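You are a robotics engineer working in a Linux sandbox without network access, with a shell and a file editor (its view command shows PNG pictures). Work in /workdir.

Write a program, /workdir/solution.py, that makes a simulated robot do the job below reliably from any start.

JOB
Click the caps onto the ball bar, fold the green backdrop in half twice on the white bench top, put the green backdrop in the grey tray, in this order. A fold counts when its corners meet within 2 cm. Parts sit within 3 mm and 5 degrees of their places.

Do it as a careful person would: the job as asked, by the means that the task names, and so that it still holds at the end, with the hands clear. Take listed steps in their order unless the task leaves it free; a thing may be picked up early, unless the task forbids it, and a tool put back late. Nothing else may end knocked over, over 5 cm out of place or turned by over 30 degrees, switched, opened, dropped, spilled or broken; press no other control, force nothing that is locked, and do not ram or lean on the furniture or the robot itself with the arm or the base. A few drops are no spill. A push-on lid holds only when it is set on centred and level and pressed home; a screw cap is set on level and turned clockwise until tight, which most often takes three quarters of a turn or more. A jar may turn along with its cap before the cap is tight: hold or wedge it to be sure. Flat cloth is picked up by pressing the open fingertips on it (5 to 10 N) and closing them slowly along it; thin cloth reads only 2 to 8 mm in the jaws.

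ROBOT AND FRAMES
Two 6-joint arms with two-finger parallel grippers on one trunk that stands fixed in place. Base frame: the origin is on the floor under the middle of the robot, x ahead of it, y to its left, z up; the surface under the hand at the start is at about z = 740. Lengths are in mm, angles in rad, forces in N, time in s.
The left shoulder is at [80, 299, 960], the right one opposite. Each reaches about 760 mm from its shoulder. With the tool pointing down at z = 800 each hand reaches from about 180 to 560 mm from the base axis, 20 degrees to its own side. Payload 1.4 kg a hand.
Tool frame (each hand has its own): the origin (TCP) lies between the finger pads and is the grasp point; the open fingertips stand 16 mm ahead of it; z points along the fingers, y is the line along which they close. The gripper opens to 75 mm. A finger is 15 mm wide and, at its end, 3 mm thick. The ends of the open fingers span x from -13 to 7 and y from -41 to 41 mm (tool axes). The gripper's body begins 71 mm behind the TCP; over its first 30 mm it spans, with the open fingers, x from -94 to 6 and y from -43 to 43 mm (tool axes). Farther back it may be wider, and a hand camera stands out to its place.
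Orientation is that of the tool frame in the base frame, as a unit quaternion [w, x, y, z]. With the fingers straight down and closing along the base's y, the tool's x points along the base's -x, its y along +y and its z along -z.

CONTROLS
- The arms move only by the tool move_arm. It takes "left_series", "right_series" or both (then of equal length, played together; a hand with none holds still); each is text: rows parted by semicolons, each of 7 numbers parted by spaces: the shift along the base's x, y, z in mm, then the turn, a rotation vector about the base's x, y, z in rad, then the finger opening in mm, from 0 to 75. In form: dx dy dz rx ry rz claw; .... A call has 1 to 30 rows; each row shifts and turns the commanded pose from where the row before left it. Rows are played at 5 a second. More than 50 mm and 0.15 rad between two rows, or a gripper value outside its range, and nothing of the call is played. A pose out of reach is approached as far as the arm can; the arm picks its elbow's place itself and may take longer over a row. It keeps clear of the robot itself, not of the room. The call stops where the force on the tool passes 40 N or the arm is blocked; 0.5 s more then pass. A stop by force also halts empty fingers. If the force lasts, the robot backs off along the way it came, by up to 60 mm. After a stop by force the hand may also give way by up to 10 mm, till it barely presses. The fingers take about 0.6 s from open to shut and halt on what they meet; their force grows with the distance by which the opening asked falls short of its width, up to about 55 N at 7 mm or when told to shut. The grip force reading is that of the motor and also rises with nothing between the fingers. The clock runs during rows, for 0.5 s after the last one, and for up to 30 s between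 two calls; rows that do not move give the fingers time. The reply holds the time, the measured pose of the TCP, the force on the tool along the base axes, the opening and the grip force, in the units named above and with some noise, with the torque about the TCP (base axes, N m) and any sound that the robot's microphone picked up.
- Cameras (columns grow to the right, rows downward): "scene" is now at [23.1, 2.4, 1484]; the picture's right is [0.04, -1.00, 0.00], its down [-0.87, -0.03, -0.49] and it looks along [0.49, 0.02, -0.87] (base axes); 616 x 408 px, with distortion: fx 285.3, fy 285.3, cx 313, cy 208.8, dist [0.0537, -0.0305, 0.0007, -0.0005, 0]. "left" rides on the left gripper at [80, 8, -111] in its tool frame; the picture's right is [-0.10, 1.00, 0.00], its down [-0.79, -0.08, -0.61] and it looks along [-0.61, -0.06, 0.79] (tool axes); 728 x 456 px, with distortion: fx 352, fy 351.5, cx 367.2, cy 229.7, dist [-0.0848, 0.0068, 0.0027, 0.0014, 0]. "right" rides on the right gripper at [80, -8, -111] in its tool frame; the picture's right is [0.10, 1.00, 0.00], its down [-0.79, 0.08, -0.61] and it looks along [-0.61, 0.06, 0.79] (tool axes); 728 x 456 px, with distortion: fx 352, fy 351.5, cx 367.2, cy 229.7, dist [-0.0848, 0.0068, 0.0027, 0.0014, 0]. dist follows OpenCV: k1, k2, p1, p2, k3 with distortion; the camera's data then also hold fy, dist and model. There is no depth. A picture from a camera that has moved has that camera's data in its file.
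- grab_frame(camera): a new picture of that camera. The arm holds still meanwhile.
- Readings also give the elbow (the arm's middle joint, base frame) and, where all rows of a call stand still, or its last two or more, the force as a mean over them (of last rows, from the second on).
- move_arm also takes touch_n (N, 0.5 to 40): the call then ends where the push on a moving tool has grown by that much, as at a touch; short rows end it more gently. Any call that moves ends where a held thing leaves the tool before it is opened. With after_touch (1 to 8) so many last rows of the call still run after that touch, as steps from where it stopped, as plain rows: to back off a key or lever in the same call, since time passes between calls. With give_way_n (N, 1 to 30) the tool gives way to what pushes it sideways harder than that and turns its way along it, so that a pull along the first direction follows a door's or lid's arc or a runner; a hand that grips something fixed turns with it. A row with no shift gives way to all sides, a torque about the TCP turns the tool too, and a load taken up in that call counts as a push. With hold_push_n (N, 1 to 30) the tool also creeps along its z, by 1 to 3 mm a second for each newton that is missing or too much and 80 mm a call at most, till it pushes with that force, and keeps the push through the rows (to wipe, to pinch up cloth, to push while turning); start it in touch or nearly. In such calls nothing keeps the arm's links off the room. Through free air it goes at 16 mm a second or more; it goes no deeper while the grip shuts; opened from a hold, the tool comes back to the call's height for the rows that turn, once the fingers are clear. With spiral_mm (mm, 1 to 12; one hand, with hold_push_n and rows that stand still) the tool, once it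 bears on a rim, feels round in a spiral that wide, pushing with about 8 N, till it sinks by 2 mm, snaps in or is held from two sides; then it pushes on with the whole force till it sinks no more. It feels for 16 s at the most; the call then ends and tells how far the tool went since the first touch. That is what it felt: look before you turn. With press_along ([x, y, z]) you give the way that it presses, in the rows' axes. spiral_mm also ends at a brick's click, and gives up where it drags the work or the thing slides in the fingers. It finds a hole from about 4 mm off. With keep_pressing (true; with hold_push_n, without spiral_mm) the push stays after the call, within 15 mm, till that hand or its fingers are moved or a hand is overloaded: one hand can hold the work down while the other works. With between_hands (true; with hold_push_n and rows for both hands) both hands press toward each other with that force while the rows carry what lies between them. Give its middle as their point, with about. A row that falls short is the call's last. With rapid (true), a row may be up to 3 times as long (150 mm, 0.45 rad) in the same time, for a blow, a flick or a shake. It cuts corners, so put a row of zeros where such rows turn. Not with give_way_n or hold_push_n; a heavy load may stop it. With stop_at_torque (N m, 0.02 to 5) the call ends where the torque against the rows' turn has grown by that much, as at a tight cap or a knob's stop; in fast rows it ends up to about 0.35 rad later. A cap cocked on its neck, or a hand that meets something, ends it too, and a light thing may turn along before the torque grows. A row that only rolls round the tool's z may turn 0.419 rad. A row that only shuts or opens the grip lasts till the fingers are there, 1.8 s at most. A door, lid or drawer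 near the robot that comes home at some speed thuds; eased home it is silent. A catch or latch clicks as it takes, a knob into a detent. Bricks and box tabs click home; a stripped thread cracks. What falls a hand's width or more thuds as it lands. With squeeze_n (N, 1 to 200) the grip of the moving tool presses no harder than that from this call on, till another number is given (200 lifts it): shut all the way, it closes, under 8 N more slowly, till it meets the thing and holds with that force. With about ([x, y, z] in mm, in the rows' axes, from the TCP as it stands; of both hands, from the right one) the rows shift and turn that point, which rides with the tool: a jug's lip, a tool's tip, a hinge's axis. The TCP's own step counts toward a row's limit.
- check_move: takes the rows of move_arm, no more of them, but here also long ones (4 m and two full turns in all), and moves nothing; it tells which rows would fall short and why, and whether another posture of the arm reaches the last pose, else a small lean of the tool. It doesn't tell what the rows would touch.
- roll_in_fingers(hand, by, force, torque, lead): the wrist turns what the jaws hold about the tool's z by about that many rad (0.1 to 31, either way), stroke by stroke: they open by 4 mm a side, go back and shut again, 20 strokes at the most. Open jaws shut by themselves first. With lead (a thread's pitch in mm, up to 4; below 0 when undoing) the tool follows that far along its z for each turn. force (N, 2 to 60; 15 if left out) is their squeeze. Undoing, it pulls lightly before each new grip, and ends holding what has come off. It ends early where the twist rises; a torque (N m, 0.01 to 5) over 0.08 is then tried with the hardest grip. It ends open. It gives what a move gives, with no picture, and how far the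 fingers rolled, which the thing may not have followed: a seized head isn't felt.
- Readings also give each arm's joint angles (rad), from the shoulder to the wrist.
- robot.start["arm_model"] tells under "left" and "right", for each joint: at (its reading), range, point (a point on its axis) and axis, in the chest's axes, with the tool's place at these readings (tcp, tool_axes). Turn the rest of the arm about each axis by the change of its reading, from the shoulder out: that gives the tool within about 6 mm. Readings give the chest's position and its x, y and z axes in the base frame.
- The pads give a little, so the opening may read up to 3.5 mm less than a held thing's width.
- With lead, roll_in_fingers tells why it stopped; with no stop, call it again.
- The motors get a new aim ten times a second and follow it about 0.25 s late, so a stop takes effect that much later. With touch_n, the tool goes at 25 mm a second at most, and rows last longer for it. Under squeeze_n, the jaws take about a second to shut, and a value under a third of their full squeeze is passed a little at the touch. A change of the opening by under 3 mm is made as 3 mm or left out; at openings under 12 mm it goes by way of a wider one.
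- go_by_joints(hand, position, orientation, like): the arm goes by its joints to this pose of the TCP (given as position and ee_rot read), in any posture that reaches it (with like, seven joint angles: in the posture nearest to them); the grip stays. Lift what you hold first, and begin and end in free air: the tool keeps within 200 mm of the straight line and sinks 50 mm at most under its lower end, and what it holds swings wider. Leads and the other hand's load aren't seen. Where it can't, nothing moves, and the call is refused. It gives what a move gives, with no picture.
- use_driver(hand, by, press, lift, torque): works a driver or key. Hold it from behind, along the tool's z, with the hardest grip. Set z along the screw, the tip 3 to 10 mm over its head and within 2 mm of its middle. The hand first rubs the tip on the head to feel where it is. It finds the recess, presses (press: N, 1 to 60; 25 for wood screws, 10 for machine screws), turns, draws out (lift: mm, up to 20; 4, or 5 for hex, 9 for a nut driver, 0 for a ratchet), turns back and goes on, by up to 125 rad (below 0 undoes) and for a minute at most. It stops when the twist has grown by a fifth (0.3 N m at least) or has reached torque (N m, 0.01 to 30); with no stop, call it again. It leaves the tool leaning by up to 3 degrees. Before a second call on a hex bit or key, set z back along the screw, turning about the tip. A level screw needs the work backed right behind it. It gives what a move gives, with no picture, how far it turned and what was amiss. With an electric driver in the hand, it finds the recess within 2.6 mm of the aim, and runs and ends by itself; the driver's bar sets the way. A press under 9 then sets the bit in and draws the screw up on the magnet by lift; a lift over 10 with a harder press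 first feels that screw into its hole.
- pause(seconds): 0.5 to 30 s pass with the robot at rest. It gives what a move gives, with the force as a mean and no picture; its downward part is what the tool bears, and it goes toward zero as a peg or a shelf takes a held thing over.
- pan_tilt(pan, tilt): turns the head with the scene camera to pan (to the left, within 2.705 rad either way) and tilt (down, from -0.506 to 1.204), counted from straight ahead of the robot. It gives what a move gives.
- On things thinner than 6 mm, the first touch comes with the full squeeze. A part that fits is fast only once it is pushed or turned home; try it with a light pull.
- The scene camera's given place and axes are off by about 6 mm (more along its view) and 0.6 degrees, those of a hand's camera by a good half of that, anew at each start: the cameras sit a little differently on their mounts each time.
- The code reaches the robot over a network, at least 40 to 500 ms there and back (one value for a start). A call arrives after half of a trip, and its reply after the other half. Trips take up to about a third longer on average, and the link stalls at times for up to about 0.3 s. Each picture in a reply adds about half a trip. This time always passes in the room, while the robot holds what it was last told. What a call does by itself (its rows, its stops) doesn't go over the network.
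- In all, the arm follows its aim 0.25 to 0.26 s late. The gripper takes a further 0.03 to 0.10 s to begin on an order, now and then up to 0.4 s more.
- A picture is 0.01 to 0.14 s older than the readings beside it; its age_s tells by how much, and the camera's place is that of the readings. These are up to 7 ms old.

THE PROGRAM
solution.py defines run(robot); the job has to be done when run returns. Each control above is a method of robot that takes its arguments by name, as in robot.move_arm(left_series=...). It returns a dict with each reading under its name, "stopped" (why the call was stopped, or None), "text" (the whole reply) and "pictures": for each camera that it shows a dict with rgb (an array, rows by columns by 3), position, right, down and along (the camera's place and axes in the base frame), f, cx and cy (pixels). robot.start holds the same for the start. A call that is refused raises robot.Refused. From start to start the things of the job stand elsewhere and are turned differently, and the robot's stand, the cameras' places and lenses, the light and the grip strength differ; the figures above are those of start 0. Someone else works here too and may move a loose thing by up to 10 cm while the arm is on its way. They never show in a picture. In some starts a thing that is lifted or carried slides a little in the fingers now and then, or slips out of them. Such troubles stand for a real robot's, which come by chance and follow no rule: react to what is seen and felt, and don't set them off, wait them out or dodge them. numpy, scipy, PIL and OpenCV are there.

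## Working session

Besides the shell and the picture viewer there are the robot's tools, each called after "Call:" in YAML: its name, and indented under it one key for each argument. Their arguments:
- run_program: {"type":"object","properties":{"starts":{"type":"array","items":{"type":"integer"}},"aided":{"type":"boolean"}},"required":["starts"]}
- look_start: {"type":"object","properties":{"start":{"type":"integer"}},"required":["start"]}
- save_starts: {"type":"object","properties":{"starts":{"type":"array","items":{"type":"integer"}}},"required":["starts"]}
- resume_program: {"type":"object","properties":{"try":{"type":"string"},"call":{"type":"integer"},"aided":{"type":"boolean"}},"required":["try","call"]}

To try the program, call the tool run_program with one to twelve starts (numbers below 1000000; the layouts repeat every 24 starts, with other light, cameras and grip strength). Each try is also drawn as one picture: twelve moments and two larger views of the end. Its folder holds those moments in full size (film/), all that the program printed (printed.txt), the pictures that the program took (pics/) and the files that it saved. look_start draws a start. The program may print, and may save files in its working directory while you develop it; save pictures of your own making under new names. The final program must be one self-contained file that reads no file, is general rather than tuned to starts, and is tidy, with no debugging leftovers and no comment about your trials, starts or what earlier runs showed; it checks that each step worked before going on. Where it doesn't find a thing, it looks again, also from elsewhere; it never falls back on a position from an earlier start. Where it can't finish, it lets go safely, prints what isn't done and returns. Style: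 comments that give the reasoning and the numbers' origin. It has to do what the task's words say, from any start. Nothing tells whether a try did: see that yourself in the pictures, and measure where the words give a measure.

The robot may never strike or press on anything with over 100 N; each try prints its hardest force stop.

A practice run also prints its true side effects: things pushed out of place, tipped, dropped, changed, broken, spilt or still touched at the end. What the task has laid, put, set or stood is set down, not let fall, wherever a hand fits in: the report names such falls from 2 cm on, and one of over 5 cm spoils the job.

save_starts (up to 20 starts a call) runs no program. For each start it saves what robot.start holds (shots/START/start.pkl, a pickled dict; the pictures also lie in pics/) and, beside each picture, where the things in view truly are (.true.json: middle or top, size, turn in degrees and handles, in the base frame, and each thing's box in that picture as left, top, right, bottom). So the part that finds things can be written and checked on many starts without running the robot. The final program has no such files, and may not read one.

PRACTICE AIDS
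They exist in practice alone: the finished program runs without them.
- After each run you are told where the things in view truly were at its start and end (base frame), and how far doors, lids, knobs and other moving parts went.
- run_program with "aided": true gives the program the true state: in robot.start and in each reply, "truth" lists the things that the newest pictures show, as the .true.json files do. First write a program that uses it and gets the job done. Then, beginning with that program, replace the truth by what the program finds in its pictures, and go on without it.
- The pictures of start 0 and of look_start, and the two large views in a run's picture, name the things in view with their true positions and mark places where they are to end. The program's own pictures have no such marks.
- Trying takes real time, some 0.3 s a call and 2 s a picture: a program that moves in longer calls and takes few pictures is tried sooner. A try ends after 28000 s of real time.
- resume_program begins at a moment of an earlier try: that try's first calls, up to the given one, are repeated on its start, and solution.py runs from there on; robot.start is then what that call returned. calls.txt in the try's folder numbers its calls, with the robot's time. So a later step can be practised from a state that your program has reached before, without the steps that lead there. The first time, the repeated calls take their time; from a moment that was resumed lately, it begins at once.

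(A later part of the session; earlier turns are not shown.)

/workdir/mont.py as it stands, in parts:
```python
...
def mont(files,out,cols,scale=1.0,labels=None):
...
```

Call:
run_program:
  starts: [228,229,230,231,232,233,234,235,236,237,238,239]

```text
start 228: the program ran to its end; ended at 689 s after 368 calls; force stops 0; side effects: none; picture: runs/218_start228/film.png
truly, at the start (base frame, mm): sphere cap middle [311.0, 491.0, 759.0], turned -34.0 degrees; sphere cap middle [412.0, 504.0, 759.0], turned -173.0 degrees; sphere cap middle [715.0, 315.0, 759.0], turned 50.0 degrees; sphere cap middle [403.0, 431.0, 759.0], turned -46.0 degrees; green backdrop middle [441.0, 65.0, 741.0], its own corners [[277.0, 244.0, 741.0], [300.0, -135.0, 741.0], [607.0, -114.0, 741.0], [581.0, 263.0, 742.0]], 99% lying open; white bench top top [548.0, -245.0, 740.0], turned -90.0 degrees; tray top [549.0, -313.0, 744.0], turned -99.0 degrees; red reject bin middle [10.0, 711.0, 1010.0], turned 0.0 degrees; lid middle [0.0, 681.0, 697.0], turned 0.0 degrees; ball bar middle [433.0, 340.0, 771.0], turned -90.0 degrees; spray can middle [0.0, 681.0, 613.0], turned 0.0 degrees
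truly, at the end (base frame, mm): sphere cap middle [538.0, 340.0, 783.0], turned -87.0 degrees; sphere cap middle [398.0, 340.0, 783.0], turned 90.0 degrees; sphere cap middle [328.0, 340.0, 783.0], turned 173.0 degrees; sphere cap middle [468.0, 340.0, 783.0], turned 54.0 degrees; green backdrop middle [535.0, -309.0, 748.0], its own corners [[634.0, -248.0, 745.0], [635.0, -253.0, 752.0], [636.0, -249.0, 749.0], [632.0, -251.0, 747.0]], 25% lying open; white bench top top [548.0, -245.0, 740.0], turned -90.0 degrees; tray top [549.0, -313.0, 744.0], turned -99.0 degrees; ball bar middle [433.0, 340.0, 771.0], turned -90.0 degrees; hexagon post middle [401.0, -496.0, 776.0], turned -90.0 degrees; hexagon post middle [459.0, -496.0, 776.0], turned -90.0 degrees; grey tray middle [549.0, -313.0, 752.0], turned -99.0 degrees; hexagon post middle [517.0, -496.0, 776.0], turned -90.0 degrees

start 229: the program ran to its end; ended at 1230 s after 639 calls; force stops 0; side effects: none; picture: runs/218_start229/film.png
truly, at the start (base frame, mm): sphere cap middle [421.0, 440.0, 759.0], turned 102.0 degrees; sphere cap middle [780.0, 318.0, 759.0], turned 35.0 degrees; sphere cap middle [340.0, 428.0, 759.0], turned 155.0 degrees; sphere cap middle [630.0, 377.0, 759.0], turned 15.0 degrees; green backdrop middle [499.0, 43.0, 741.0], its own corners [[338.0, 225.0, 741.0], [354.0, -154.0, 741.0], [662.0, -140.0, 741.0], [642.0, 238.0, 742.0]], 99% lying open; white bench top top [598.0, -295.0, 740.0], turned -90.0 degrees; tray top [487.0, -348.0, 744.0], turned -90.0 degrees; ball bar middle [483.0, 290.0, 771.0], turned -90.0 degrees; grey tray middle [487.0, -348.0, 752.0], turned -90.0 degrees
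truly, at the end (base frame, mm): sphere cap middle [518.0, 290.0, 783.0], turned -107.0 degrees; sphere cap middle [739.0, -40.0, 759.0], turned -108.0 degrees; sphere cap middle [588.0, 290.0, 783.0], turned -139.0 degrees; sphere cap middle [448.0, 290.0, 783.0], turned -65.0 degrees; green backdrop middle [499.0, 43.0, 741.0], its own corners [[338.0, 225.0, 741.0], [354.0, -154.0, 741.0], [662.0, -140.0, 741.0], [642.0, 238.0, 742.0]], 99% lying open; white bench top top [598.0, -295.0, 740.0], turned -90.0 degrees; tray top [487.0, -348.0, 744.0], turned -90.0 degrees; ball bar middle [483.0, 290.0, 771.0], turned -90.0 degrees; grey tray middle [487.0, -348.0, 752.0], turned -90.0 degrees
Gave up: not all caps would click on. Not done: click the caps onto the ball bar; fold the backdrop twice; put the backdrop in the tray

start 230: the program ran to its end; ended at 741 s after 411 calls; force stops 0; side effects: none; picture: runs/218_start230/film.png
truly, at the start (base frame, mm): sphere cap middle [348.0, 418.0, 759.0], turned 40.0 degrees; sphere cap middle [507.0, 416.0, 759.0], turned -142.0 degrees; sphere cap middle [647.0, 445.0, 759.0], turned -14.0 degrees; sphere cap middle [434.0, 502.0, 759.0], turned 154.0 degrees; green backdrop middle [552.0, 63.0, 741.0], its own corners [[372.0, 226.0, 741.0], [430.0, -149.0, 741.0], [734.0, -100.0, 741.0], [673.0, 273.0, 742.0]], 99% lying open; white bench top top [598.0, -245.0, 740.0], turned -90.0 degrees; tray top [507.0, -312.0, 744.0], turned -95.0 degrees; ball bar middle [483.0, 340.0, 771.0], turned -90.0 degrees
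truly, at the end (base frame, mm): sphere cap middle [448.0, 340.0, 783.0], turned 104.0 degrees; sphere cap middle [518.0, 340.0, 783.0], turned 79.0 degrees; sphere cap middle [378.0, 340.0, 783.0], turned 148.0 degrees; sphere cap middle [588.0, 340.0, 783.0], turned -98.0 degrees; green backdrop middle [523.0, -317.0, 750.0], its own corners [[593.0, -219.0, 745.0], [596.0, -237.0, 753.0], [594.0, -227.0, 750.0], [592.0, -227.0, 748.0]], 24% lying open; white bench top top [598.0, -245.0, 740.0], turned -90.0 degrees; tray top [507.0, -312.0, 744.0], turned -95.0 degrees; ball bar middle [483.0, 340.0, 771.0], turned -90.0 degrees; grey tray middle [507.0, -312.0, 752.0], turned -95.0 degrees; hexagon post middle [451.0, -496.0, 776.0], turned -90.0 degrees; hexagon post middle [509.0, -496.0, 776.0], turned -90.0 degrees

start 231: the program ran to its end; ended at 826 s after 414 calls; force stops 0; side effects: none; picture: runs/218_start231/film.png
truly, at the start (base frame, mm): sphere cap middle [350.0, 372.0, 759.0], turned -45.0 degrees; sphere cap middle [578.0, 387.0, 759.0], turned 165.0 degrees; sphere cap middle [447.0, 442.0, 759.0], turned 16.0 degrees; sphere cap middle [781.0, 329.0, 759.0], turned -118.0 degrees; green backdrop middle [533.0, 34.0, 741.0], its own corners [[368.0, 212.0, 741.0], [393.0, -166.0, 741.0], [700.0, -145.0, 741.0], [672.0, 233.0, 742.0]], 99% lying open; white bench top top [598.0, -295.0, 740.0], turned -90.0 degrees; tray top [506.0, -340.0, 744.0], turned -98.0 degrees; ball bar middle [483.0, 290.0, 771.0], turned -90.0 degrees
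truly, at the end (base frame, mm): sphere cap middle [448.0, 290.0, 783.0], turned -70.0 degrees; sphere cap middle [518.0, 290.0, 783.0], turned -98.0 degrees; sphere cap middle [588.0, 290.0, 783.0], turned 171.0 degrees; sphere cap middle [378.0, 290.0, 783.0], turned -8.0 degrees; green backdrop middle [529.0, -341.0, 749.0], its own corners [[607.0, -246.0, 745.0], [609.0, -269.0, 754.0], [609.0, -260.0, 750.0], [606.0, -250.0, 748.0]], 25% lying open; white bench top top [598.0, -295.0, 740.0], turned -90.0 degrees; tray top [506.0, -340.0, 744.0], turned -98.0 degrees; ball bar middle [483.0, 290.0, 771.0], turned -90.0 degrees; grey tray middle [506.0, -340.0, 752.0], turned -98.0 degrees

start 232: the program ran to its end; ended at 622 s after 376 calls; force stops 0; side effects: none; picture: runs/218_start232/film.png
truly, at the start (base frame, mm): sphere cap middle [461.0, 491.0, 759.0], turned -159.0 degrees; sphere cap middle [387.0, 483.0, 759.0], turned 9.0 degrees; sphere cap middle [443.0, 409.0, 759.0], turned 5.0 degrees; sphere cap middle [593.0, 415.0, 759.0], turned 107.0 degrees; green backdrop middle [504.0, 84.0, 741.0], its own corners [[342.0, 265.0, 741.0], [361.0, -114.0, 741.0], [668.0, -97.0, 741.0], [646.0, 281.0, 742.0]], 99% lying open; white bench top top [598.0, -245.0, 740.0], turned -90.0 degrees; tray top [548.0, -310.0, 744.0], turned -82.0 degrees; ball bar middle [483.0, 340.0, 771.0], turned -90.0 degrees
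truly, at the end (base frame, mm): sphere cap middle [518.0, 340.0, 783.0], turned -97.0 degrees; sphere cap middle [588.0, 340.0, 783.0], turned -86.0 degrees; sphere cap middle [378.0, 340.0, 783.0], turned 105.0 degrees; sphere cap middle [448.0, 340.0, 783.0], turned -93.0 degrees; green backdrop middle [566.0, -318.0, 748.0], its own corners [[606.0, -211.0, 745.0], [612.0, -209.0, 753.0], [609.0, -205.0, 750.0], [607.0, -214.0, 747.0]], 26% lying open; white bench top top [598.0, -245.0, 740.0], turned -90.0 degrees; tray top [548.0, -310.0, 744.0], turned -82.0 degrees; ball bar middle [483.0, 340.0, 771.0], turned -90.0 degrees; hexagon post middle [451.0, -496.0, 776.0], turned -90.0 degrees; grey tray middle [548.0, -310.0, 752.0], turned -82.0 degrees; hexagon post middle [509.0, -496.0, 776.0], turned -90.0 degrees

start 233: the program ran to its end; ended at 686 s after 354 calls; force stops 0; side effects: none; picture: runs/218_start233/film.png
truly, at the start (base frame, mm): sphere cap middle [508.0, 433.0, 759.0], turned -56.0 degrees; sphere cap middle [333.0, 426.0, 759.0], turned -16.0 degrees; sphere cap middle [365.0, 503.0, 759.0], turned -76.0 degrees; sphere cap middle [437.0, 438.0, 759.0], turned -80.0 degrees; green backdrop middle [439.0, 61.0, 741.0], its own corners [[267.0, 233.0, 741.0], [306.0, -145.0, 741.0], [612.0, -111.0, 741.0], [570.0, 265.0, 742.0]], 99% lying open; white bench top top [498.0, -245.0, 740.0], turned -90.0 degrees; tray top [390.0, -287.0, 744.0], turned -96.0 degrees; ball bar middle [383.0, 340.0, 771.0], turned -90.0 degrees; grey tray middle [390.0, -287.0, 752.0], turned -96.0 degrees
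truly, at the end (base frame, mm): sphere cap middle [348.0, 340.0, 783.0], turned 104.0 degrees; sphere cap middle [209.0, 354.0, 759.0], turned -135.0 degrees; sphere cap middle [488.0, 340.0, 783.0], turned -68.0 degrees; sphere cap middle [418.0, 340.0, 783.0], turned -90.0 degrees; green backdrop middle [439.0, 61.0, 741.0], its own corners [[267.0, 233.0, 741.0], [306.0, -145.0, 741.0], [612.0, -111.0, 741.0], [570.0, 265.0, 742.0]], 99% lying open; white bench top top [498.0, -245.0, 740.0], turned -90.0 degrees; tray top [390.0, -287.0, 744.0], turned -96.0 degrees; ball bar middle [383.0, 340.0, 771.0], turned -90.0 degrees; grey tray middle [390.0, -287.0, 752.0], turned -96.0 degrees; hexagon post middle [409.0, -496.0, 776.0], turned -90.0 degrees; hexagon post middle [351.0, -496.0, 776.0], turned -90.0 degrees; hexagon post middle [467.0, -496.0, 776.0], turned -90.0 degrees; hexagon post middle [525.0, -496.0, 776.0], turned -90.0 degrees; hexagon post middle [409.0, -554.0, 776.0], turned -90.0 degrees
Gave up: not all caps would click on. Not done: click the caps onto the ball bar; fold the backdrop twice; put the backdrop in the tray

start 234: the program ran to its end; ended at 867 s after 422 calls; force stops 0; side effects: none; picture: runs/218_start234/film.png
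truly, at the start (base frame, mm): sphere cap middle [361.0, 476.0, 759.0], turned -163.0 degrees; sphere cap middle [566.0, 517.0, 759.0], turned -25.0 degrees; sphere cap middle [460.0, 465.0, 759.0], turned -28.0 degrees; sphere cap middle [412.0, 550.0, 759.0], turned -141.0 degrees; green backdrop middle [544.0, 105.0, 741.0], its own corners [[374.0, 279.0, 741.0], [409.0, -99.0, 741.0], [715.0, -69.0, 741.0], [677.0, 307.0, 742.0]], 99% lying open; white bench top top [598.0, -195.0, 740.0], turned -90.0 degrees; tray top [554.0, -236.0, 744.0], turned -95.0 degrees; ball bar middle [483.0, 390.0, 771.0], turned -90.0 degrees; red reject bin middle [60.0, 761.0, 1010.0], turned 0.0 degrees
truly, at the end (base frame, mm): sphere cap middle [588.0, 391.0, 783.0], turned -103.0 degrees; sphere cap middle [448.0, 390.0, 783.0], turned -84.0 degrees; sphere cap middle [378.0, 390.0, 783.0], turned 162.0 degrees; sphere cap middle [518.0, 391.0, 783.0], turned -81.0 degrees; green backdrop middle [514.0, -240.0, 748.0], its own corners [[591.0, -144.0, 745.0], [593.0, -164.0, 753.0], [591.0, -156.0, 749.0], [588.0, -147.0, 747.0]], 26% lying open; white bench top top [598.0, -195.0, 740.0], turned -90.0 degrees; tray top [554.0, -236.0, 744.0], turned -95.0 degrees; hexagon post middle [451.0, -446.0, 776.0], turned -90.0 degrees; ball bar middle [483.0, 391.0, 771.0], turned -90.0 degrees; hexagon post middle [509.0, -446.0, 776.0], turned -90.0 degrees; hexagon post middle [451.0, -504.0, 776.0], turned -90.0 degrees; grey tray middle [554.0, -236.0, 752.0], turned -95.0 degrees; hexagon post middle [567.0, -446.0, 776.0], turned -90.0 degrees; hexagon post middle [509.0, -504.0, 776.0], turned -90.0 degrees

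start 235: the program ran to its end; ended at 817 s after 456 calls; force stops 0; side effects: none; picture: runs/218_start235/film.png
truly, at the start (base frame, mm): sphere cap middle [403.0, 438.0, 759.0], turned 81.0 degrees; sphere cap middle [676.0, 289.0, 759.0], turned -82.0 degrees; sphere cap middle [561.0, 446.0, 759.0], turned 6.0 degrees; sphere cap middle [535.0, 361.0, 759.0], turned -132.0 degrees; green backdrop middle [486.0, 23.0, 741.0], its own corners [[292.0, 169.0, 741.0], [384.0, -199.0, 741.0], [682.0, -123.0, 741.0], [587.0, 243.0, 742.0]], 99% lying open; white bench top top [548.0, -295.0, 740.0], turned -90.0 degrees; tray top [502.0, -353.0, 744.0], turned -78.0 degrees; ball bar middle [433.0, 290.0, 771.0], turned -90.0 degrees
truly, at the end (base frame, mm): sphere cap middle [538.0, 290.0, 783.0], turned -96.0 degrees; sphere cap middle [398.0, 290.0, 783.0], turned -135.0 degrees; sphere cap middle [328.0, 290.0, 783.0], turned 162.0 degrees; sphere cap middle [468.0, 290.0, 783.0], turned -67.0 degrees; green backdrop middle [518.0, -341.0, 749.0], its own corners [[551.0, -229.0, 745.0], [559.0, -234.0, 753.0], [553.0, -226.0, 750.0], [552.0, -232.0, 747.0]], 25% lying open; white bench top top [548.0, -295.0, 740.0], turned -90.0 degrees; tray top [502.0, -353.0, 744.0], turned -78.0 degrees; ball bar middle [433.0, 290.0, 771.0], turned -90.0 degrees; grey tray middle [502.0, -353.0, 752.0], turned -78.0 degrees

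start 236: the program ran to its end; ended at 672 s after 412 calls; force stops 0; side effects: none; picture: runs/218_start236/film.png
truly, at the start (base frame, mm): sphere cap middle [320.0, 382.0, 759.0], turned -110.0 degrees; sphere cap middle [403.0, 364.0, 759.0], turned -147.0 degrees; sphere cap middle [569.0, 369.0, 759.0], turned 33.0 degrees; sphere cap middle [496.0, 410.0, 759.0], turned -72.0 degrees; green backdrop middle [529.0, 22.0, 741.0], its own corners [[353.0, 189.0, 741.0], [402.0, -187.0, 741.0], [707.0, -145.0, 741.0], [654.0, 229.0, 742.0]], 99% lying open; white bench top top [548.0, -295.0, 740.0], turned -90.0 degrees; tray top [511.0, -373.0, 744.0], turned -92.0 degrees; ball bar middle [433.0, 290.0, 771.0], turned -90.0 degrees
truly, at the end (base frame, mm): sphere cap middle [538.0, 290.0, 783.0], turned -101.0 degrees; sphere cap middle [468.0, 290.0, 783.0], turned -113.0 degrees; sphere cap middle [398.0, 290.0, 783.0], turned -102.0 degrees; sphere cap middle [328.0, 290.0, 783.0], turned 91.0 degrees; green backdrop middle [533.0, -385.0, 748.0], its own corners [[603.0, -293.0, 745.0], [609.0, -297.0, 752.0], [608.0, -293.0, 749.0], [602.0, -295.0, 747.0]], 26% lying open; white bench top top [548.0, -295.0, 740.0], turned -90.0 degrees; tray top [511.0, -373.0, 744.0], turned -92.0 degrees; ball bar middle [433.0, 290.0, 771.0], turned -90.0 degrees; grey tray middle [511.0, -373.0, 752.0], turned -92.0 degrees

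start 237: the program ran to its end; ended at 644 s after 381 calls; force stops 0; side effects: none; picture: runs/218_start237/film.png
truly, at the start (base frame, mm): sphere cap middle [370.0, 455.0, 759.0], turned -120.0 degrees; sphere cap middle [619.0, 414.0, 759.0], turned 10.0 degrees; sphere cap middle [451.0, 467.0, 759.0], turned 89.0 degrees; sphere cap middle [574.0, 498.0, 759.0], turned 10.0 degrees; green backdrop middle [548.0, 82.0, 741.0], its own corners [[397.0, 273.0, 741.0], [393.0, -107.0, 741.0], [701.0, -109.0, 741.0], [702.0, 269.0, 742.0]], 99% lying open; white bench top top [598.0, -245.0, 740.0], turned -90.0 degrees; tray top [559.0, -289.0, 744.0], turned -78.0 degrees; ball bar middle [483.0, 340.0, 771.0], turned -90.0 degrees; grey tray middle [559.0, -289.0, 752.0], turned -78.0 degrees
truly, at the end (base frame, mm): sphere cap middle [588.0, 340.0, 783.0], turned -179.0 degrees; sphere cap middle [378.0, 340.0, 783.0], turned 74.0 degrees; sphere cap middle [518.0, 340.0, 783.0], turned -96.0 degrees; sphere cap middle [448.0, 340.0, 783.0], turned 100.0 degrees; green backdrop middle [579.0, -292.0, 748.0], its own corners [[617.0, -184.0, 745.0], [621.0, -182.0, 752.0], [620.0, -180.0, 749.0], [618.0, -186.0, 747.0]], 26% lying open; white bench top top [598.0, -245.0, 740.0], turned -90.0 degrees; tray top [559.0, -289.0, 744.0], turned -78.0 degrees; ball bar middle [483.0, 340.0, 771.0], turned -90.0 degrees; hexagon post middle [451.0, -496.0, 776.0], turned -90.0 degrees; grey tray middle [559.0, -289.0, 752.0], turned -78.0 degrees; hexagon post middle [509.0, -496.0, 776.0], turned -90.0 degrees

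start 238: the program ran to its end; ended at 755 s after 388 calls; force stops 0; side effects: none; picture: runs/218_start238/film.png
truly, at the start (base frame, mm): sphere cap middle [537.0, 354.0, 759.0], turned -4.0 degrees; sphere cap middle [519.0, 467.0, 759.0], turned 0.0 degrees; sphere cap middle [398.0, 358.0, 759.0], turned -22.0 degrees; sphere cap middle [747.0, 352.0, 759.0], turned 144.0 degrees; green backdrop middle [540.0, 39.0, 741.0], its own corners [[379.0, 221.0, 741.0], [396.0, -159.0, 741.0], [703.0, -143.0, 741.0], [683.0, 235.0, 742.0]], 99% lying open; white bench top top [598.0, -295.0, 740.0], turned -90.0 degrees; tray top [598.0, -346.0, 744.0], turned -97.0 degrees; ball bar middle [483.0, 290.0, 771.0], turned -90.0 degrees; red reject bin middle [60.0, 661.0, 1010.0], turned 0.0 degrees
truly, at the end (base frame, mm): sphere cap middle [588.0, 290.0, 783.0], turned -90.0 degrees; sphere cap middle [518.0, 290.0, 783.0], turned -105.0 degrees; sphere cap middle [448.0, 290.0, 783.0], turned -75.0 degrees; sphere cap middle [378.0, 290.0, 783.0], turned -96.0 degrees; green backdrop middle [562.0, -339.0, 751.0], its own corners [[659.0, -272.0, 745.0], [652.0, -274.0, 754.0], [653.0, -282.0, 749.0], [657.0, -278.0, 748.0]], 24% lying open; white bench top top [598.0, -295.0, 740.0], turned -90.0 degrees; tray top [598.0, -346.0, 744.0], turned -97.0 degrees; ball bar middle [483.0, 290.0, 771.0], turned -90.0 degrees

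start 239: the program ran to its end; ended at 612 s after 340 calls; force stops 0; side effects: none; picture: runs/218_start239/film.png
truly, at the start (base frame, mm): sphere cap middle [336.0, 365.0, 759.0], turned 175.0 degrees; sphere cap middle [380.0, 443.0, 759.0], turned 52.0 degrees; sphere cap middle [415.0, 368.0, 759.0], turned -154.0 degrees; sphere cap middle [702.0, 337.0, 759.0], turned 179.0 degrees; green backdrop middle [485.0, 37.0, 741.0], its own corners [[307.0, 203.0, 741.0], [360.0, -173.0, 741.0], [665.0, -129.0, 741.0], [608.0, 246.0, 742.0]], 99% lying open; white bench top top [598.0, -295.0, 740.0], turned -90.0 degrees; tray top [508.0, -343.0, 744.0], turned -82.0 degrees; ball bar middle [483.0, 290.0, 771.0], turned -90.0 degrees; red reject bin middle [60.0, 661.0, 1010.0], turned 0.0 degrees
truly, at the end (base frame, mm): sphere cap middle [518.0, 290.0, 783.0], turned -103.0 degrees; sphere cap middle [588.0, 290.0, 783.0], turned 117.0 degrees; sphere cap middle [448.0, 290.0, 783.0], turned -107.0 degrees; sphere cap middle [378.0, 290.0, 783.0], turned 84.0 degrees; green backdrop middle [526.0, -352.0, 748.0], its own corners [[584.0, -253.0, 745.0], [586.0, -253.0, 753.0], [585.0, -249.0, 750.0], [584.0, -255.0, 747.0]], 25% lying open; white bench top top [598.0, -295.0, 740.0], turned -90.0 degrees; tray top [508.0, -343.0, 744.0], turned -82.0 degrees; ball bar middle [483.0, 290.0, 771.0], turned -90.0 degrees; grey tray middle [508.0, -343.0, 752.0], turned -82.0 degrees
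```

View /workdir/runs/218_start231/film.png

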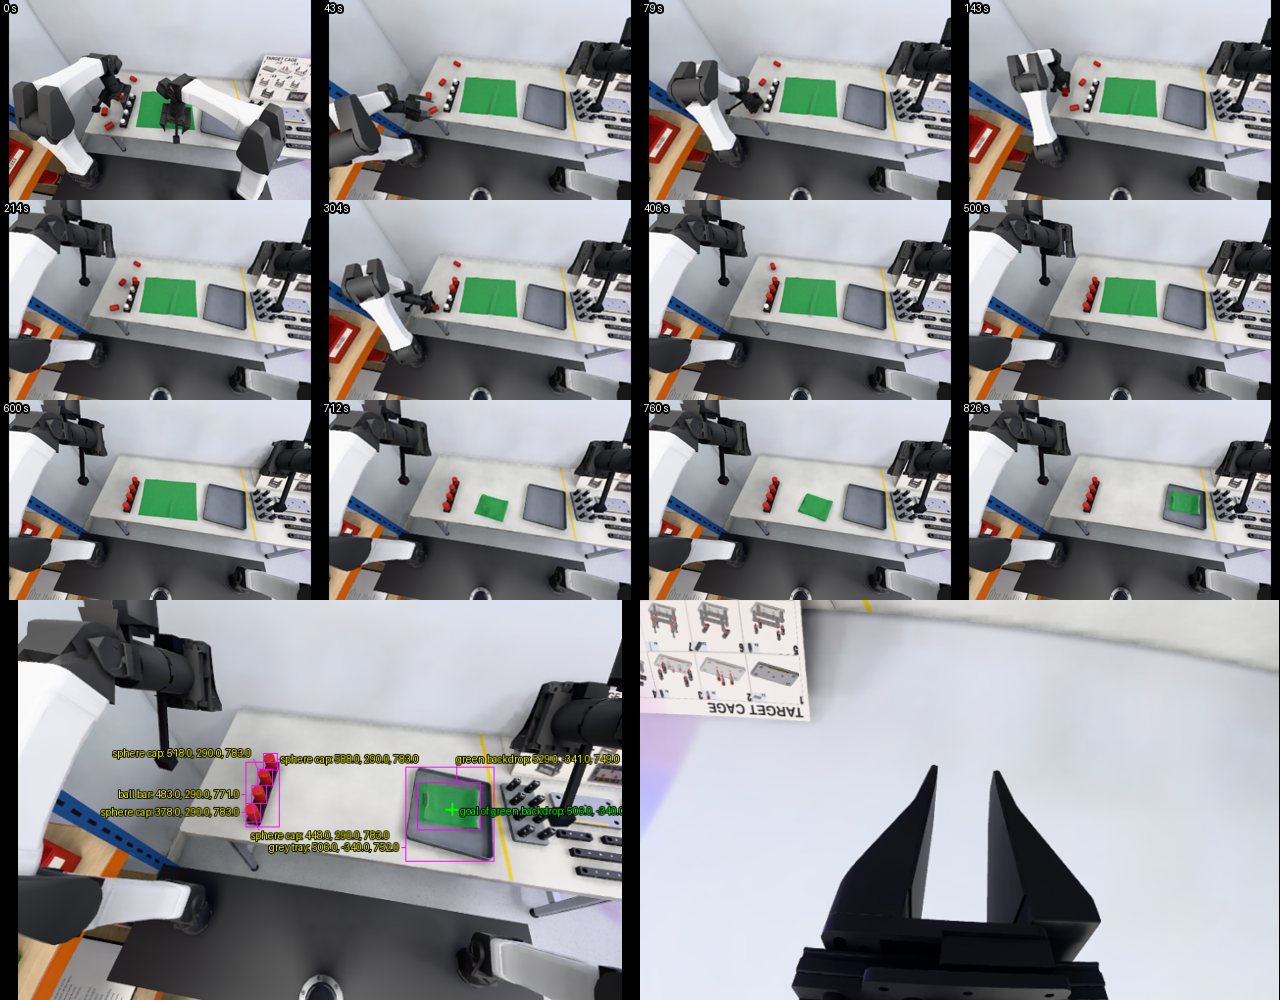

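```bash
cd /workdir; sed -n 1,160p src/e_cloth.py | sed -n 1,14p; sed -n 340,612p src/e_cloth.py
```

```text
# --------------------------------------------------------------------------------------
# Handling cloth. It is limp, slides easily on the bench but not on itself, and keeps a
# crease wherever it has been pinched; so no pinch is made at a corner that has to lie flat.
# --------------------------------------------------------------------------------------

DEPTH, WIDTH = 308.0, 388.0  # of the open cloth, pulled flat
ONE_LAYER, TWO_LAYERS = 0.8, 2.4  # the jaws read 1.4 to 2 mm on one pinched layer, 3 or more on two
EASY = 10.0  # an ease that is as good as any more
FOLD_HAND = "right"  # makes the second fold, and is the only one that reaches the tray


def on_tips(points, axes, opening=8.0):
# The fingertips' way from there, as (distance past their final place, height, lean to the left).
LAY = [(-125, TURN_HEIGHT - 25, 3), (-30, 45, 10), (16.5, 14, 12)]
LAY_BEYOND = 4.0  # the end comes to lie this much nearer to the robot than where the fingertips aim


def far_frame(corners, k):
    """The frame at a far corner of an outline, with the far side along its y."""
    return np.r_[corners[k][:2], heading(corners[3] - corners[2]) - np.pi / 2]


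def end_hook(corners, lean):
    edge = corners[2] + END_INSET * unit(corners[1] - corners[2])
    return Hook(edge, level(far_frame(corners, 2)[2] + np.pi / 2), lean, END_BITE, END_GAP, 2.0, 6 * DEG)


def lay_pose(end, y, z, side, lean):
    """`end` is the far_frame at the strip's left end."""
    spot = from_frame(end, [LAY_BEYOND - END_INSET, y - END_BITE, CLOTH_Z + z])
    return on_tips(spot, tool_axes(end[2], lean, side * DEG))


def second_fold_poses(room, strip, lean, share=1.0):
    """The hardest poses of the second fold, and how far the hand draws the strip toward the tray:
    this share of what it may. The fold stays 50 mm off the rim, to leave room for a finger."""
    gap = in_frame(room.tray, (strip[[0, 3]] + strip[[1, 2]]) / 2)[:, 1].min() - TRAY_HALF[1]
    draw = share * np.clip(gap - SLIDE - 80, 0, 120)
    end = far_frame(strip - (SLIDE + draw) * unit(strip[3] - strip[2]), 3)
    return [end_hook(strip, lean).pose(), *(lay_pose(end, *LAY[k], lean + 6 * DEG) for k in (0, -1))], draw


def least_lean(rig, pose_for, lean):
    """Of the poses that lean forward at least this much, the most upright one that is in reach."""
    poses = [pose_for(lean + more) for more in np.arange(0, 30, 2) * DEG]
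    ratings = rate_poses(rig, FOLD_HAND, [[pose] for pose in poses], 20)
    return poses[(np.minimum(ratings, 2) - 0.01 * np.arange(len(poses))).argmax()]


def look_at_sides(rig, corners, doubt, sides):
    """The outline as the folding hand's camera sees it, or else the scene camera; None unless these sides show."""
    for camera in (FOLD_HAND, "scene"):
        view = rig.look(camera)
        found, seen = fit_outline(view, corners, doubt)
        P("  sides", camera, seen, (found - corners)[:, :2].ravel(), off(rig, found))  #DEV
        if sides <= seen:
            return found
    return None


def fold_again(rig, corners):
    # The hanging end turns with the fingers, so their lean is kept as even as the arm's reach allows.
    plans = [(lean, *second_fold_poses(rig.room, corners, lean, share))
             for lean in END_LEANS for share in (0.25, 0.5, 0.75, 1)]
    ratings = rate_poses(rig, FOLD_HAND, [poses for _, poses, _ in plans], 20)
    lean, _, draw = plans[(np.minimum(ratings, 7) - 0.1 * np.arange(len(plans))).argmax()]
    rig.travel(FOLD_HAND, shifted(end_hook(corners, lean + 3 * DEG).pose(), 80 * UP), END_BITE + END_GAP)
    corners = look_at_sides(rig, corners, 20, {RIGHT, FAR})
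    if corners is None:
        return
    hook, yaw = end_hook(corners, lean), far_frame(corners, 2)[2]
    if not hook.set_down(rig, 13, 0.6):
        return lift_off(rig, [FOLD_HAND])
    pose = hook.shut(rig, 13)
    rig.line(FOLD_HAND, shifted(pose, 30 * UP))
    rig.look(FOLD_HAND); meet(rig, f"  hooked L{lean / DEG:.0f} draw{draw:.0f} r{ratings.max():.0f} miss{hook.miss:.1f} w{rig.arms[FOLD_HAND].width}")  #DEV
    if not holds_cloth(rig, [FOLD_HAND], TWO_LAYERS) or rig.arms[FOLD_HAND].width > 7:
        rig.line(FOLD_HAND, shifted(pose, 8 * UP))
        return lift_off(rig, [FOLD_HAND], hook.opening)
    tips = raised(hook.pin) - draw * hook.inward
    raised_end = least_lean(rig, lambda a: on_tips(tips + TURN_HEIGHT * UP, tool_axes(yaw, a)), lean + 3 * DEG)
    carry(rig, {FOLD_HAND: [raised_end]}, 20)
    flat = corners - (SLIDE + draw) * hook.inward  # only the strip's left end still lies flat
    flat[1:3] = flat[[0, 3]] - 150 * hook.inward
    flat = look_at_sides(rig, flat, 45, {LEFT, FAR})
    if flat is None:
        raise Stopped("the strip's other end is not to be seen")
    end = far_frame(flat, 3)
    x, y, _ = in_frame(end, tips)
    meet(rig, f"  turn x{x + END_INSET:.0f} y{y:.0f} rot{(end[2] - yaw) / DEG:.0f}")  #DEV
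    way = [least_lean(rig, lambda a: lay_pose(end, *step, a), lean + more * DEG)
           for step, more in zip([(y + END_BITE, TURN_HEIGHT, 0), *LAY], (3, 6, 6, 6))]
    carry(rig, {FOLD_HAND: way}, 12)
    rig.look(FOLD_HAND); meet(rig, f"  down {[round(np.arcsin(p[1][0, 2]) / DEG) for p in way]}")  #DEV
    rig.grip({FOLD_HAND: 24}, rows=1)
    left = level(end[2] + np.pi / 2)
    rig.line(FOLD_HAND, *(shifted(way[-1], z * UP + y * left) for y, z in ((8, 10), (24, 25))), step=8)
    lift_off(rig, [FOLD_HAND])


# The grasp leaves the flap's end turned back. It is stroked out toward the far corner, then twice
# toward the near one: (the pin's distance from the far edge and from the open end, the stroke's slant).
STROKES = [(25, 78, 0), (59, 105, 45), (99, 65, 45)]


def stroke(rig, corners, depth, back, slant):
    """Strokes the packet flat: one finger pins it, and the other sweeps away from it as the grip opens."""
    arm, end = rig.arms[FOLD_HAND], far_frame(corners, 3)
    yaw = end[2] + slant * DEG

    def poses(lean):
        axes = turn(3 * DEG * level(yaw)) @ tool_axes(yaw, lean)  # the sweeping finger rides a little higher
        pin = on_tips(from_frame(end, [-depth, -back, corners[3][2] + 5]), axes)
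        return [shifted(pin, axes[:, 1] * width / 2) for width in (4, OPEN)]

    leans = np.arange(0, 42, 3) * DEG
    shut, spread = poses(leans[(rate_poses(rig, FOLD_HAND, [poses(lean) for lean in leans], OPEN) - leans).argmax()])
    rig.travel(FOLD_HAND, shifted(shut, 50 * UP), 0)
    sink = press(rig, {FOLD_HAND: shut}, 0, 5, hover=14)[FOLD_HAND][0] - shut[0]
    push = arm.give(-5 * UP)
    way = {width: shifted(blend(shut, spread, (width - 4) / (OPEN - 4)), sink)
           for width in (*np.arange(12, OPEN, 5), OPEN - 1)}
    rig.play({FOLD_HAND: [arm.step_to(arm.angles(pose), width, push) for width, pose in way.items()]})
    lift_off(rig, [FOLD_HAND])


# --------------------------------------------------------------------------------------
# Into the tray. The packet is taken by its second fold, which holds all its layers, and is
# drawn in low over the rim; hanging free, its layers would slip on one another.
# --------------------------------------------------------------------------------------

FOLD_BITE, FOLD_GAP = 54.0, 11.0
FOLD_LEAN = 5  # degrees forward, at the least
# The packet comes over the rim on the tray's near side (x in the tray's frame), and goes on to the farthest
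# of these lanes that the arm reaches well; on that slant, the rim drags least at the corners that have met.
ENTRY, LANES = -50.0, (25.0, 0.0, -20.0, -42.0)
# The fingertips' way from the rim on, as (share of the way to the lane, y, height, tilt ahead). The rim holds the
# lowest layer back by 10 to 15 mm; bent round fingers that point ahead, that layer is drawn on by about as much.
STOW_WAY = [(0, 140, 60, 16), (0.13, 85, 66, 55), (0.87, 0, 62, 55),
            (1, -40, 38, 55), (1, -54, 20, 55), (1, -46, 14, 5)]


def track_tray(rig, view):
    """Notes where a view shows the tray. True if it does."""
    room = rig.room
    # Until it has been seen, the tray is sought at the other end of the work place from the bar.
    found = find_tray(view, from_frame(room.frame, [30, -630, 0]) if room.tray is None else room.tray)
    P("  tray", view.camera, found is not None and found / [1, 1, DEG], view.tray_fit)  #DEV
    room.tray = room.tray if found is None else found
    return found is not None


def in_tray(room, view, corners):
    """Whether all of an outline is seen through the tray's opening."""
    eye = view.pose[0]
    at_rim = eye + (corners - eye) * (eye[2] - TRAY_RIM) / (eye[2] - CLOTH_Z)
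    return (np.abs(in_frame(room.tray, at_rim)[:, :2]) < TRAY_HALF + 10).all()


def fold_hook(corners):
    inward = level(frame_of(corners)[2] + np.pi / 2)
    return Hook(corners[1:3].mean(0), inward, FOLD_LEAN * DEG, FOLD_BITE, FOLD_GAP, 4.7, 12 * DEG)


def stow_way(rig, pin, yaw, lane):
    """How well a lane suits the arm, and the way into it with as much tilt as a moderate lean allows."""
    tray = rig.room.tray
    x, y, _ = in_frame(tray, pin)
    steps = [(x, y - 3, 18, 0), (ENTRY + (x - ENTRY) / 4, 180, 45, 0)]
    steps += [(ENTRY + share * (lane - ENTRY), *rest) for share, *rest in STOW_WAY]
    total, way = lane, []
    for across, along, z, most in steps:
        spot, facing = from_frame(tray, [across, along, CLOTH_Z + z]), np.interp(along, [60, y], [tray[2], yaw])
        angles = grid(np.arange(FOLD_LEAN, 35, 2), np.arange(most, -1, -4))  # lean and tilt, in degrees
        poses = [on_tips(spot, tool_axes(facing, lean, -tilt)) for lean, tilt in angles * DEG]
        ratings = rate_poses(rig, FOLD_HAND, [[pose] for pose in poses], 20)
        worth = 50 * np.minimum(ratings, 2) + angles[:, 1] - (angles[:, 0] / 5) ** 2
        total += worth.max()
        way.append(poses[worth.argmax()])
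        rig.dbg = getattr(rig, "dbg", []) + [angles[worth.argmax()].astype(int).tolist()]  #DEV
    return total, way


def slide_packet(rig, corners, shift, floor):
    """Pulls the packet along by a point near its leading side."""
    spot = raised(corners.mean(0), floor + 6) + 60 * unit(shift)
    way = [least_lean(rig, lambda lean: on_tips(point, tool_axes(rig.room.tray[2], lean)), 0)
           for point in (spot, spot + shift)]
    rig.travel(FOLD_HAND, shifted(way[0], 60 * UP), 0)
    drag(rig, {FOLD_HAND: way})


def stow(rig, corners):
    room, opening = rig.room, FOLD_BITE + FOLD_GAP
    # A packet left on the rim is pulled on in, or else back to where the fingers have room at its fold.
    fold_y = in_frame(room.tray, corners[1:3].mean(0))[1]
    if fold_y < 0:
        return slide_packet(rig, corners, raised(room.tray[:2]) - raised(corners.mean(0)), TRAY_FLOOR)
    if fold_y < TRAY_HALF[1] + 30:
        return slide_packet(rig, corners, (TRAY_HALF[1] + 60 - fold_y) * level(room.tray[2] + np.pi / 2), BENCH_Z)
    rig.travel(FOLD_HAND, shifted(fold_hook(corners).pose(), 80 * UP), opening)
    closer = look_at_sides(rig, corners, 20, {RIGHT})
    corners = corners if closer is None else closer  # the hook checks the edge once more
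    hook = fold_hook(corners)
    if not hook.set_down(rig, 14, 2):
        return lift_off(rig, [FOLD_HAND])
    hook.shut(rig, 14)
    rig.look(FOLD_HAND); meet(rig, f"  slung w{rig.arms[FOLD_HAND].width}"); rig.dbg = []  #DEV
    if not holds_cloth(rig, [FOLD_HAND], TWO_LAYERS):
        return lift_off(rig, [FOLD_HAND], opening)
    _, way = max((stow_way(rig, hook.pin, frame_of(corners)[2], lane) for lane in LANES), key=lambda rated: rated[0])
    k = np.abs(np.array(LANES) - in_frame(room.tray, way[-1][0])[0] - 2).argmin(); P("  way", LANES[k], *rig.dbg[k * len(way):][:len(way)])  #DEV
    carry(rig, {FOLD_HAND: way}, 12)
    rig.look(FOLD_HAND); meet(rig, "  Tdown")  #DEV
    lift_off(rig, [FOLD_HAND], 26)


# --------------------------------------------------------------------------------------
# The cloth's part of the job
# --------------------------------------------------------------------------------------

def survey_cloth(rig):
    """Finds the tray and the cloth with the scene camera: the view, the cloth's outline and how well it is filled."""
    rig.go_home(*SIDE)
    for pan, tilt in HEAD_TURNS:
        rig.turn_head(pan, tilt)
        view = rig.look("scene")
        track_bar(rig, view)
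        found = find_cloth(view, rig.room.inside_bench)
        if (track_tray(rig, view) or rig.room.tray is not None) and found is not None:
            return view, fit_outline(view, found[0], 12)[0], found[1]
    raise Failure("the backdrop or the tray was not found")


def count_folds(corners, fill):
    """How often the cloth is folded in half, going by its outline; None if it has some other shape."""
    for folds, size in enumerate([(DEPTH, WIDTH), (DEPTH / 2, WIDTH), (DEPTH / 2, WIDTH / 2)]):
        if fill > 0.8 and np.abs(size_of(corners) - size).max() < 35:
            return folds
    return None


def calibrate_on_cloth(rig):
    """Calibrates the right arm, and ties it to the left one, on the open cloth's corners."""
    for hand, count in (("left", 3), ("right", 7)):
        target = from_frame(frame_of(raised(rig.calibration.cloth)), [-30, 90 * SIDE[hand], CLOTH_Z])
        done = calibrate(rig, hand, target, rig.calibration.see_cloth, count, (270, 340), 1.6)
        rig.go_home(hand)
        if not done:
            return False
    return True


def fold_and_stow(rig, done):
    """Does whatever the look of the cloth calls for, until it lies in the tray; notes its progress in `done`."""
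    calibrated, strokes = False, []
    for turn_number in range(24):
        try:
            view, corners, fill = survey_cloth(rig)
            folds = count_folds(corners, fill)
            P("survey", rig.reply["time"], folds, frame_of(corners) / [1, 1, DEG], size_of(corners), round(fill, 2)); meet(rig, f"  true{len(strokes)}")  #DEV
            dump(rig, f"state{turn_number}.pkl", calibrated=calibrated)  #DEV
            if folds == 0:
                rig.calibration.set_landmark("cloth", corners[:, :2], 6.0)
                rig.calibration.see_cloth(view)
                calibrated = calibrated or calibrate_on_cloth(rig)
                if calibrated:
                    fold_once(rig, raised(rig.calibration.cloth), turn_number < 4)
            elif folds == 1:
                strokes = list(STROKES)
                fold_again(rig, corners)
            elif folds is None:
                raise Failure("the backdrop is rumpled")
            elif strokes:
                stroke(rig, corners, *strokes.pop(0))
            else:
                done.add("fold")
                P("  where", in_frame(rig.room.tray, corners)[:, :2].round().ravel())  #DEV
                if in_tray(rig.room, view, corners):
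                    return done.add("stow")
                stow(rig, corners)
        except Stopped:
            P("STOPPED", __import__("sys").exc_info()[1])  #DEV
            let_go(rig)
    raise Failure("the backdrop would not keep its shape")
```

```bash
cd /workdir; for s in 229 233 231 230 234; do echo == $s; ls runs/218_start$s/pics/*.png | wc -l; done; ls runs/218_start231/pics/*.png | tail -22 | xargs -n1 basename | tr '\n' ' '; echo; head -5 runs/218_start233/calls.txt | cut -c1-200; ls runs/218_start233/pics/*.png | xargs -n1 basename | tr '\n' ' '; echo; ls runs/218_start229/pics/*scene.png | xargs -n1 basename | tr '\n' ' '; cat mont.py
```

```text
== 229
96
== 233
95
== 231
81
== 230
79
== 234
81
322_left.png 323_right.png 338_scene.png 343_left.png 344_right.png 352_left.png 353_right.png 364_left.png 365_right.png 370_left.png 371_right.png 385_scene.png 388_right.png 392_right.png 396_right.png 404_scene.png 416_scene.png 428_scene.png 440_scene.png 443_right.png 449_right.png 459_scene.png 
1 4.9 s move_arm
2 6.2 s pan_tilt
3 6.4 s grab_frame
4 7.1 s check_move
5 9.8 s move_arm
000_left.png 000_right.png 000_scene.png 004_scene.png 007_left.png 011_left.png 016_left.png 020_left.png 024_left.png 028_left.png 032_left.png 035_scene.png 038_left.png 043_left.png 051_left.png 064_scene.png 068_left.png 073_left.png 080_left.png 090_scene.png 093_left.png 097_scene.png 100_left.png 105_left.png 114_left.png 117_left.png 136_scene.png 139_left.png 144_left.png 150_left.png 155_left.png 167_scene.png 170_left.png 173_scene.png 176_left.png 180_left.png 187_left.png 196_scene.png 199_left.png 202_scene.png 205_left.png 208_left.png 212_left.png 221_left.png 225_left.png 237_scene.png 240_left.png 243_scene.png 246_left.png 249_scene.png 252_left.png 255_scene.png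 258_left.png 261_scene.png 264_left.png 267_scene.png 270_left.png 273_scene.png 276_left.png 279_scene.png 282_left.png 285_scene.png 288_left.png 291_scene.png 294_left.png 297_scene.png 300_left.png 303_scene.png 306_left.png 309_scene.png 312_left.png 315_scene.png 318_left.png 321_scene.png 324_left.png 327_scene.png 330_left.png 333_scene.png 336_left.png 339_scene.png 342_left.png 345_scene.png 348_left.png 351_scene.png 354_left.png 357_scene.png 360_left.png 363_scene.png 366_left.png 369_scene.png 372_left.png 375_scene.png 378_left.png 381_scene.png 384_left.png 
000_scene.png 004_scene.png 038_scene.png 065_scene.png 106_scene.png 141_scene.png 170_scene.png 204_scene.png 218_scene.png 232_scene.png 248_scene.png 264_scene.png 283_scene.png 298_scene.png 314_scene.png 331_scene.png 344_scene.png 362_scene.png 375_scene.png 390_scene.png 403_scene.png 418_scene.png 435_scene.png 450_scene.png 465_scene.png 480_scene.png 497_scene.png 512_scene.png 529_scene.png 546_scene.png 563_scene.png 580_scene.png 597_scene.png 614_scene.png 631_scene.png 648_scene.png 665_scene.png import sys,cv2,numpy as np
def mont(files,out,cols,scale=1.0,labels=None):
    ims=[cv2.imread(f) if isinstance(f,str) else f for f in files]
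    h=max(i.shape[0] for i in ims);w=max(i.shape[1] for i in ims)
    rows=(len(ims)+cols-1)//cols
    M=np.zeros((rows*h,cols*w,3),np.uint8)
    for k,i in enumerate(ims):
        i=i.copy()
        lab=labels[k] if labels else (files[k].split('/')[-1] if isinstance(files[k],str) else str(k))
        cv2.putText(i,lab,(5,18),0,0.55,(0,255,255),2)
        M[k//cols*h:k//cols*h+i.shape[0],k%cols*w:k%cols*w+i.shape[1]]=i
    if scale!=1:M=cv2.resize(M,None,fx=scale,fy=scale,interpolation=cv2.INTER_AREA if scale<1 else cv2.INTER_CUBIC)
    cv2.imwrite(out,M)
if __name__=='__main__':
    mont(sys.argv[4:],sys.argv[1],int(sys.argv[2]),float(sys.argv[3]))
```

```bash
cd /workdir; p=runs/218_start233/pics; python3 mont.py m1.png 3 0.6 $p/090_scene.png $p/093_left.png $p/097_scene.png $p/167_scene.png $p/170_left.png $p/173_scene.png $p/237_scene.png $p/240_left.png $p/246_left.png; python3 - <<'E'
import cv2
from mont import mont
p='runs/218_start229/pics/'
n='170 204 218 232 248 264 283 298 314 331 344 362 375 390 403 418 435 450'.split()
mont([cv2.imread(p+k+'_scene.png')[70:230,130:370] for k in n],'m2.png',6,0.95,n)
E
```

```text
(no output)
```

View /workdir/m1.png

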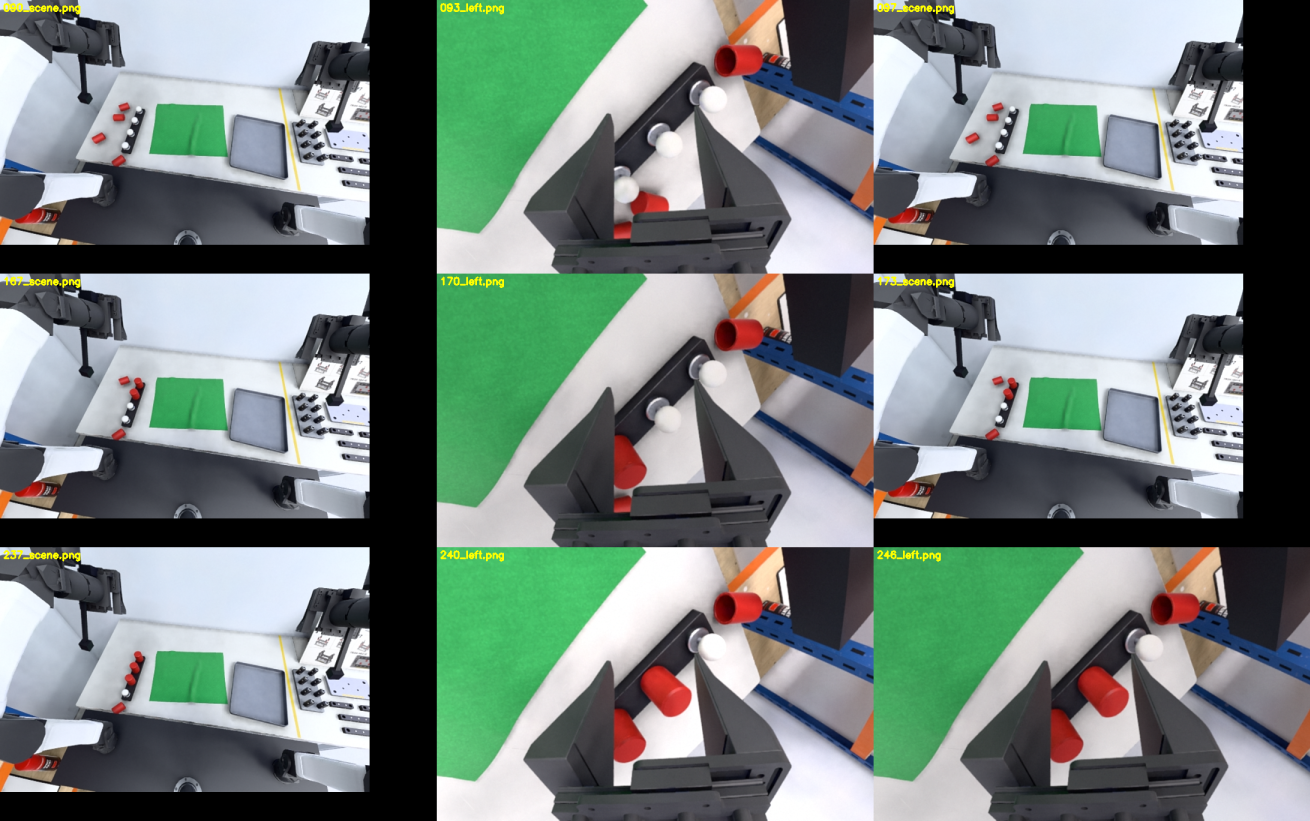

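View /workdir/m2.png

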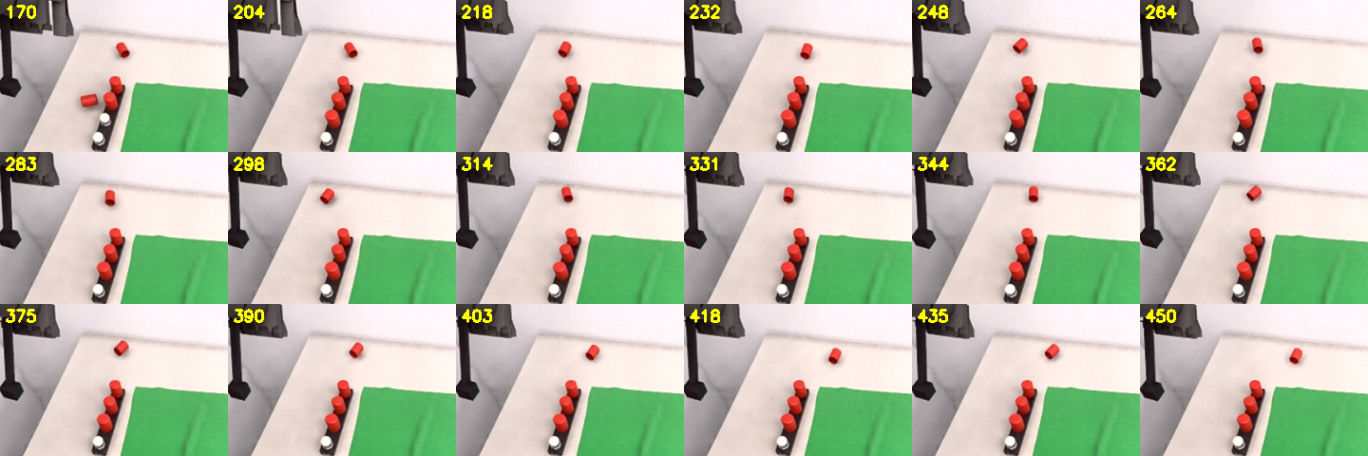

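```bash
cd /workdir; python3 - <<'E'
import cv2,glob,numpy as np
from mont import mont
ims=[];labs=[]
for s in (231,230,234,232):
    fs=sorted(glob.glob(f'runs/218_start{s}/pics/*.png'))
    sel=[f for f in fs[-11:]]
    print(s,[f.split('/')[-1][:-4] for f in fs[-16:]])
    for f in sel:
        if 'scene' not in f: continue
        im=cv2.imread(f); hsv=cv2.cvtColor(im,cv2.COLOR_BGR2HSV); m=(hsv[...,0]>45)&(hsv[...,0]<85)&(hsv[...,1]>100)
        ys,xs=np.nonzero(m); cx,cy=int(np.median(xs)),int(np.median(ys))
        ims.append(cv2.resize(im[cy-35:cy+35,cx-48:cx+48],None,fx=2.3,fy=2.3,interpolation=cv2.INTER_CUBIC));labs.append(f'{s} '+f.split('/')[-1][:3])
mont(ims,'m2.png',6,1,labs)
ims=[]
for s in (231,230,234,232):
    fs=sorted(glob.glob(f'runs/218_start{s}/pics/*right.png'))
    ims+=[fs[-3],fs[-2]]
mont(ims,'m1.png',4,0.5)
E
```

```text
231 ['353_right', '364_left', '365_right', '370_left', '371_right', '385_scene', '388_right', '392_right', '396_right', '404_scene', '416_scene', '428_scene', '440_scene', '443_right', '449_right', '459_scene']
230 ['348_left', '349_right', '363_scene', '366_right', '370_right', '377_right', '382_right', '390_right', '394_right', '401_scene', '412_scene', '423_scene', '434_scene', '437_right', '442_right', '452_scene']
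234 ['358_right', '364_left', '365_right', '378_scene', '381_right', '387_right', '394_right', '401_right', '406_right', '413_scene', '424_scene', '436_scene', '448_scene', '451_right', '457_right', '467_scene']
232 ['312_left', '313_right', '319_left', '320_right', '334_scene', '337_right', '341_right', '348_right', '352_right', '360_scene', '372_scene', '384_scene', '396_scene', '399_right', '405_right', '415_scene']
```

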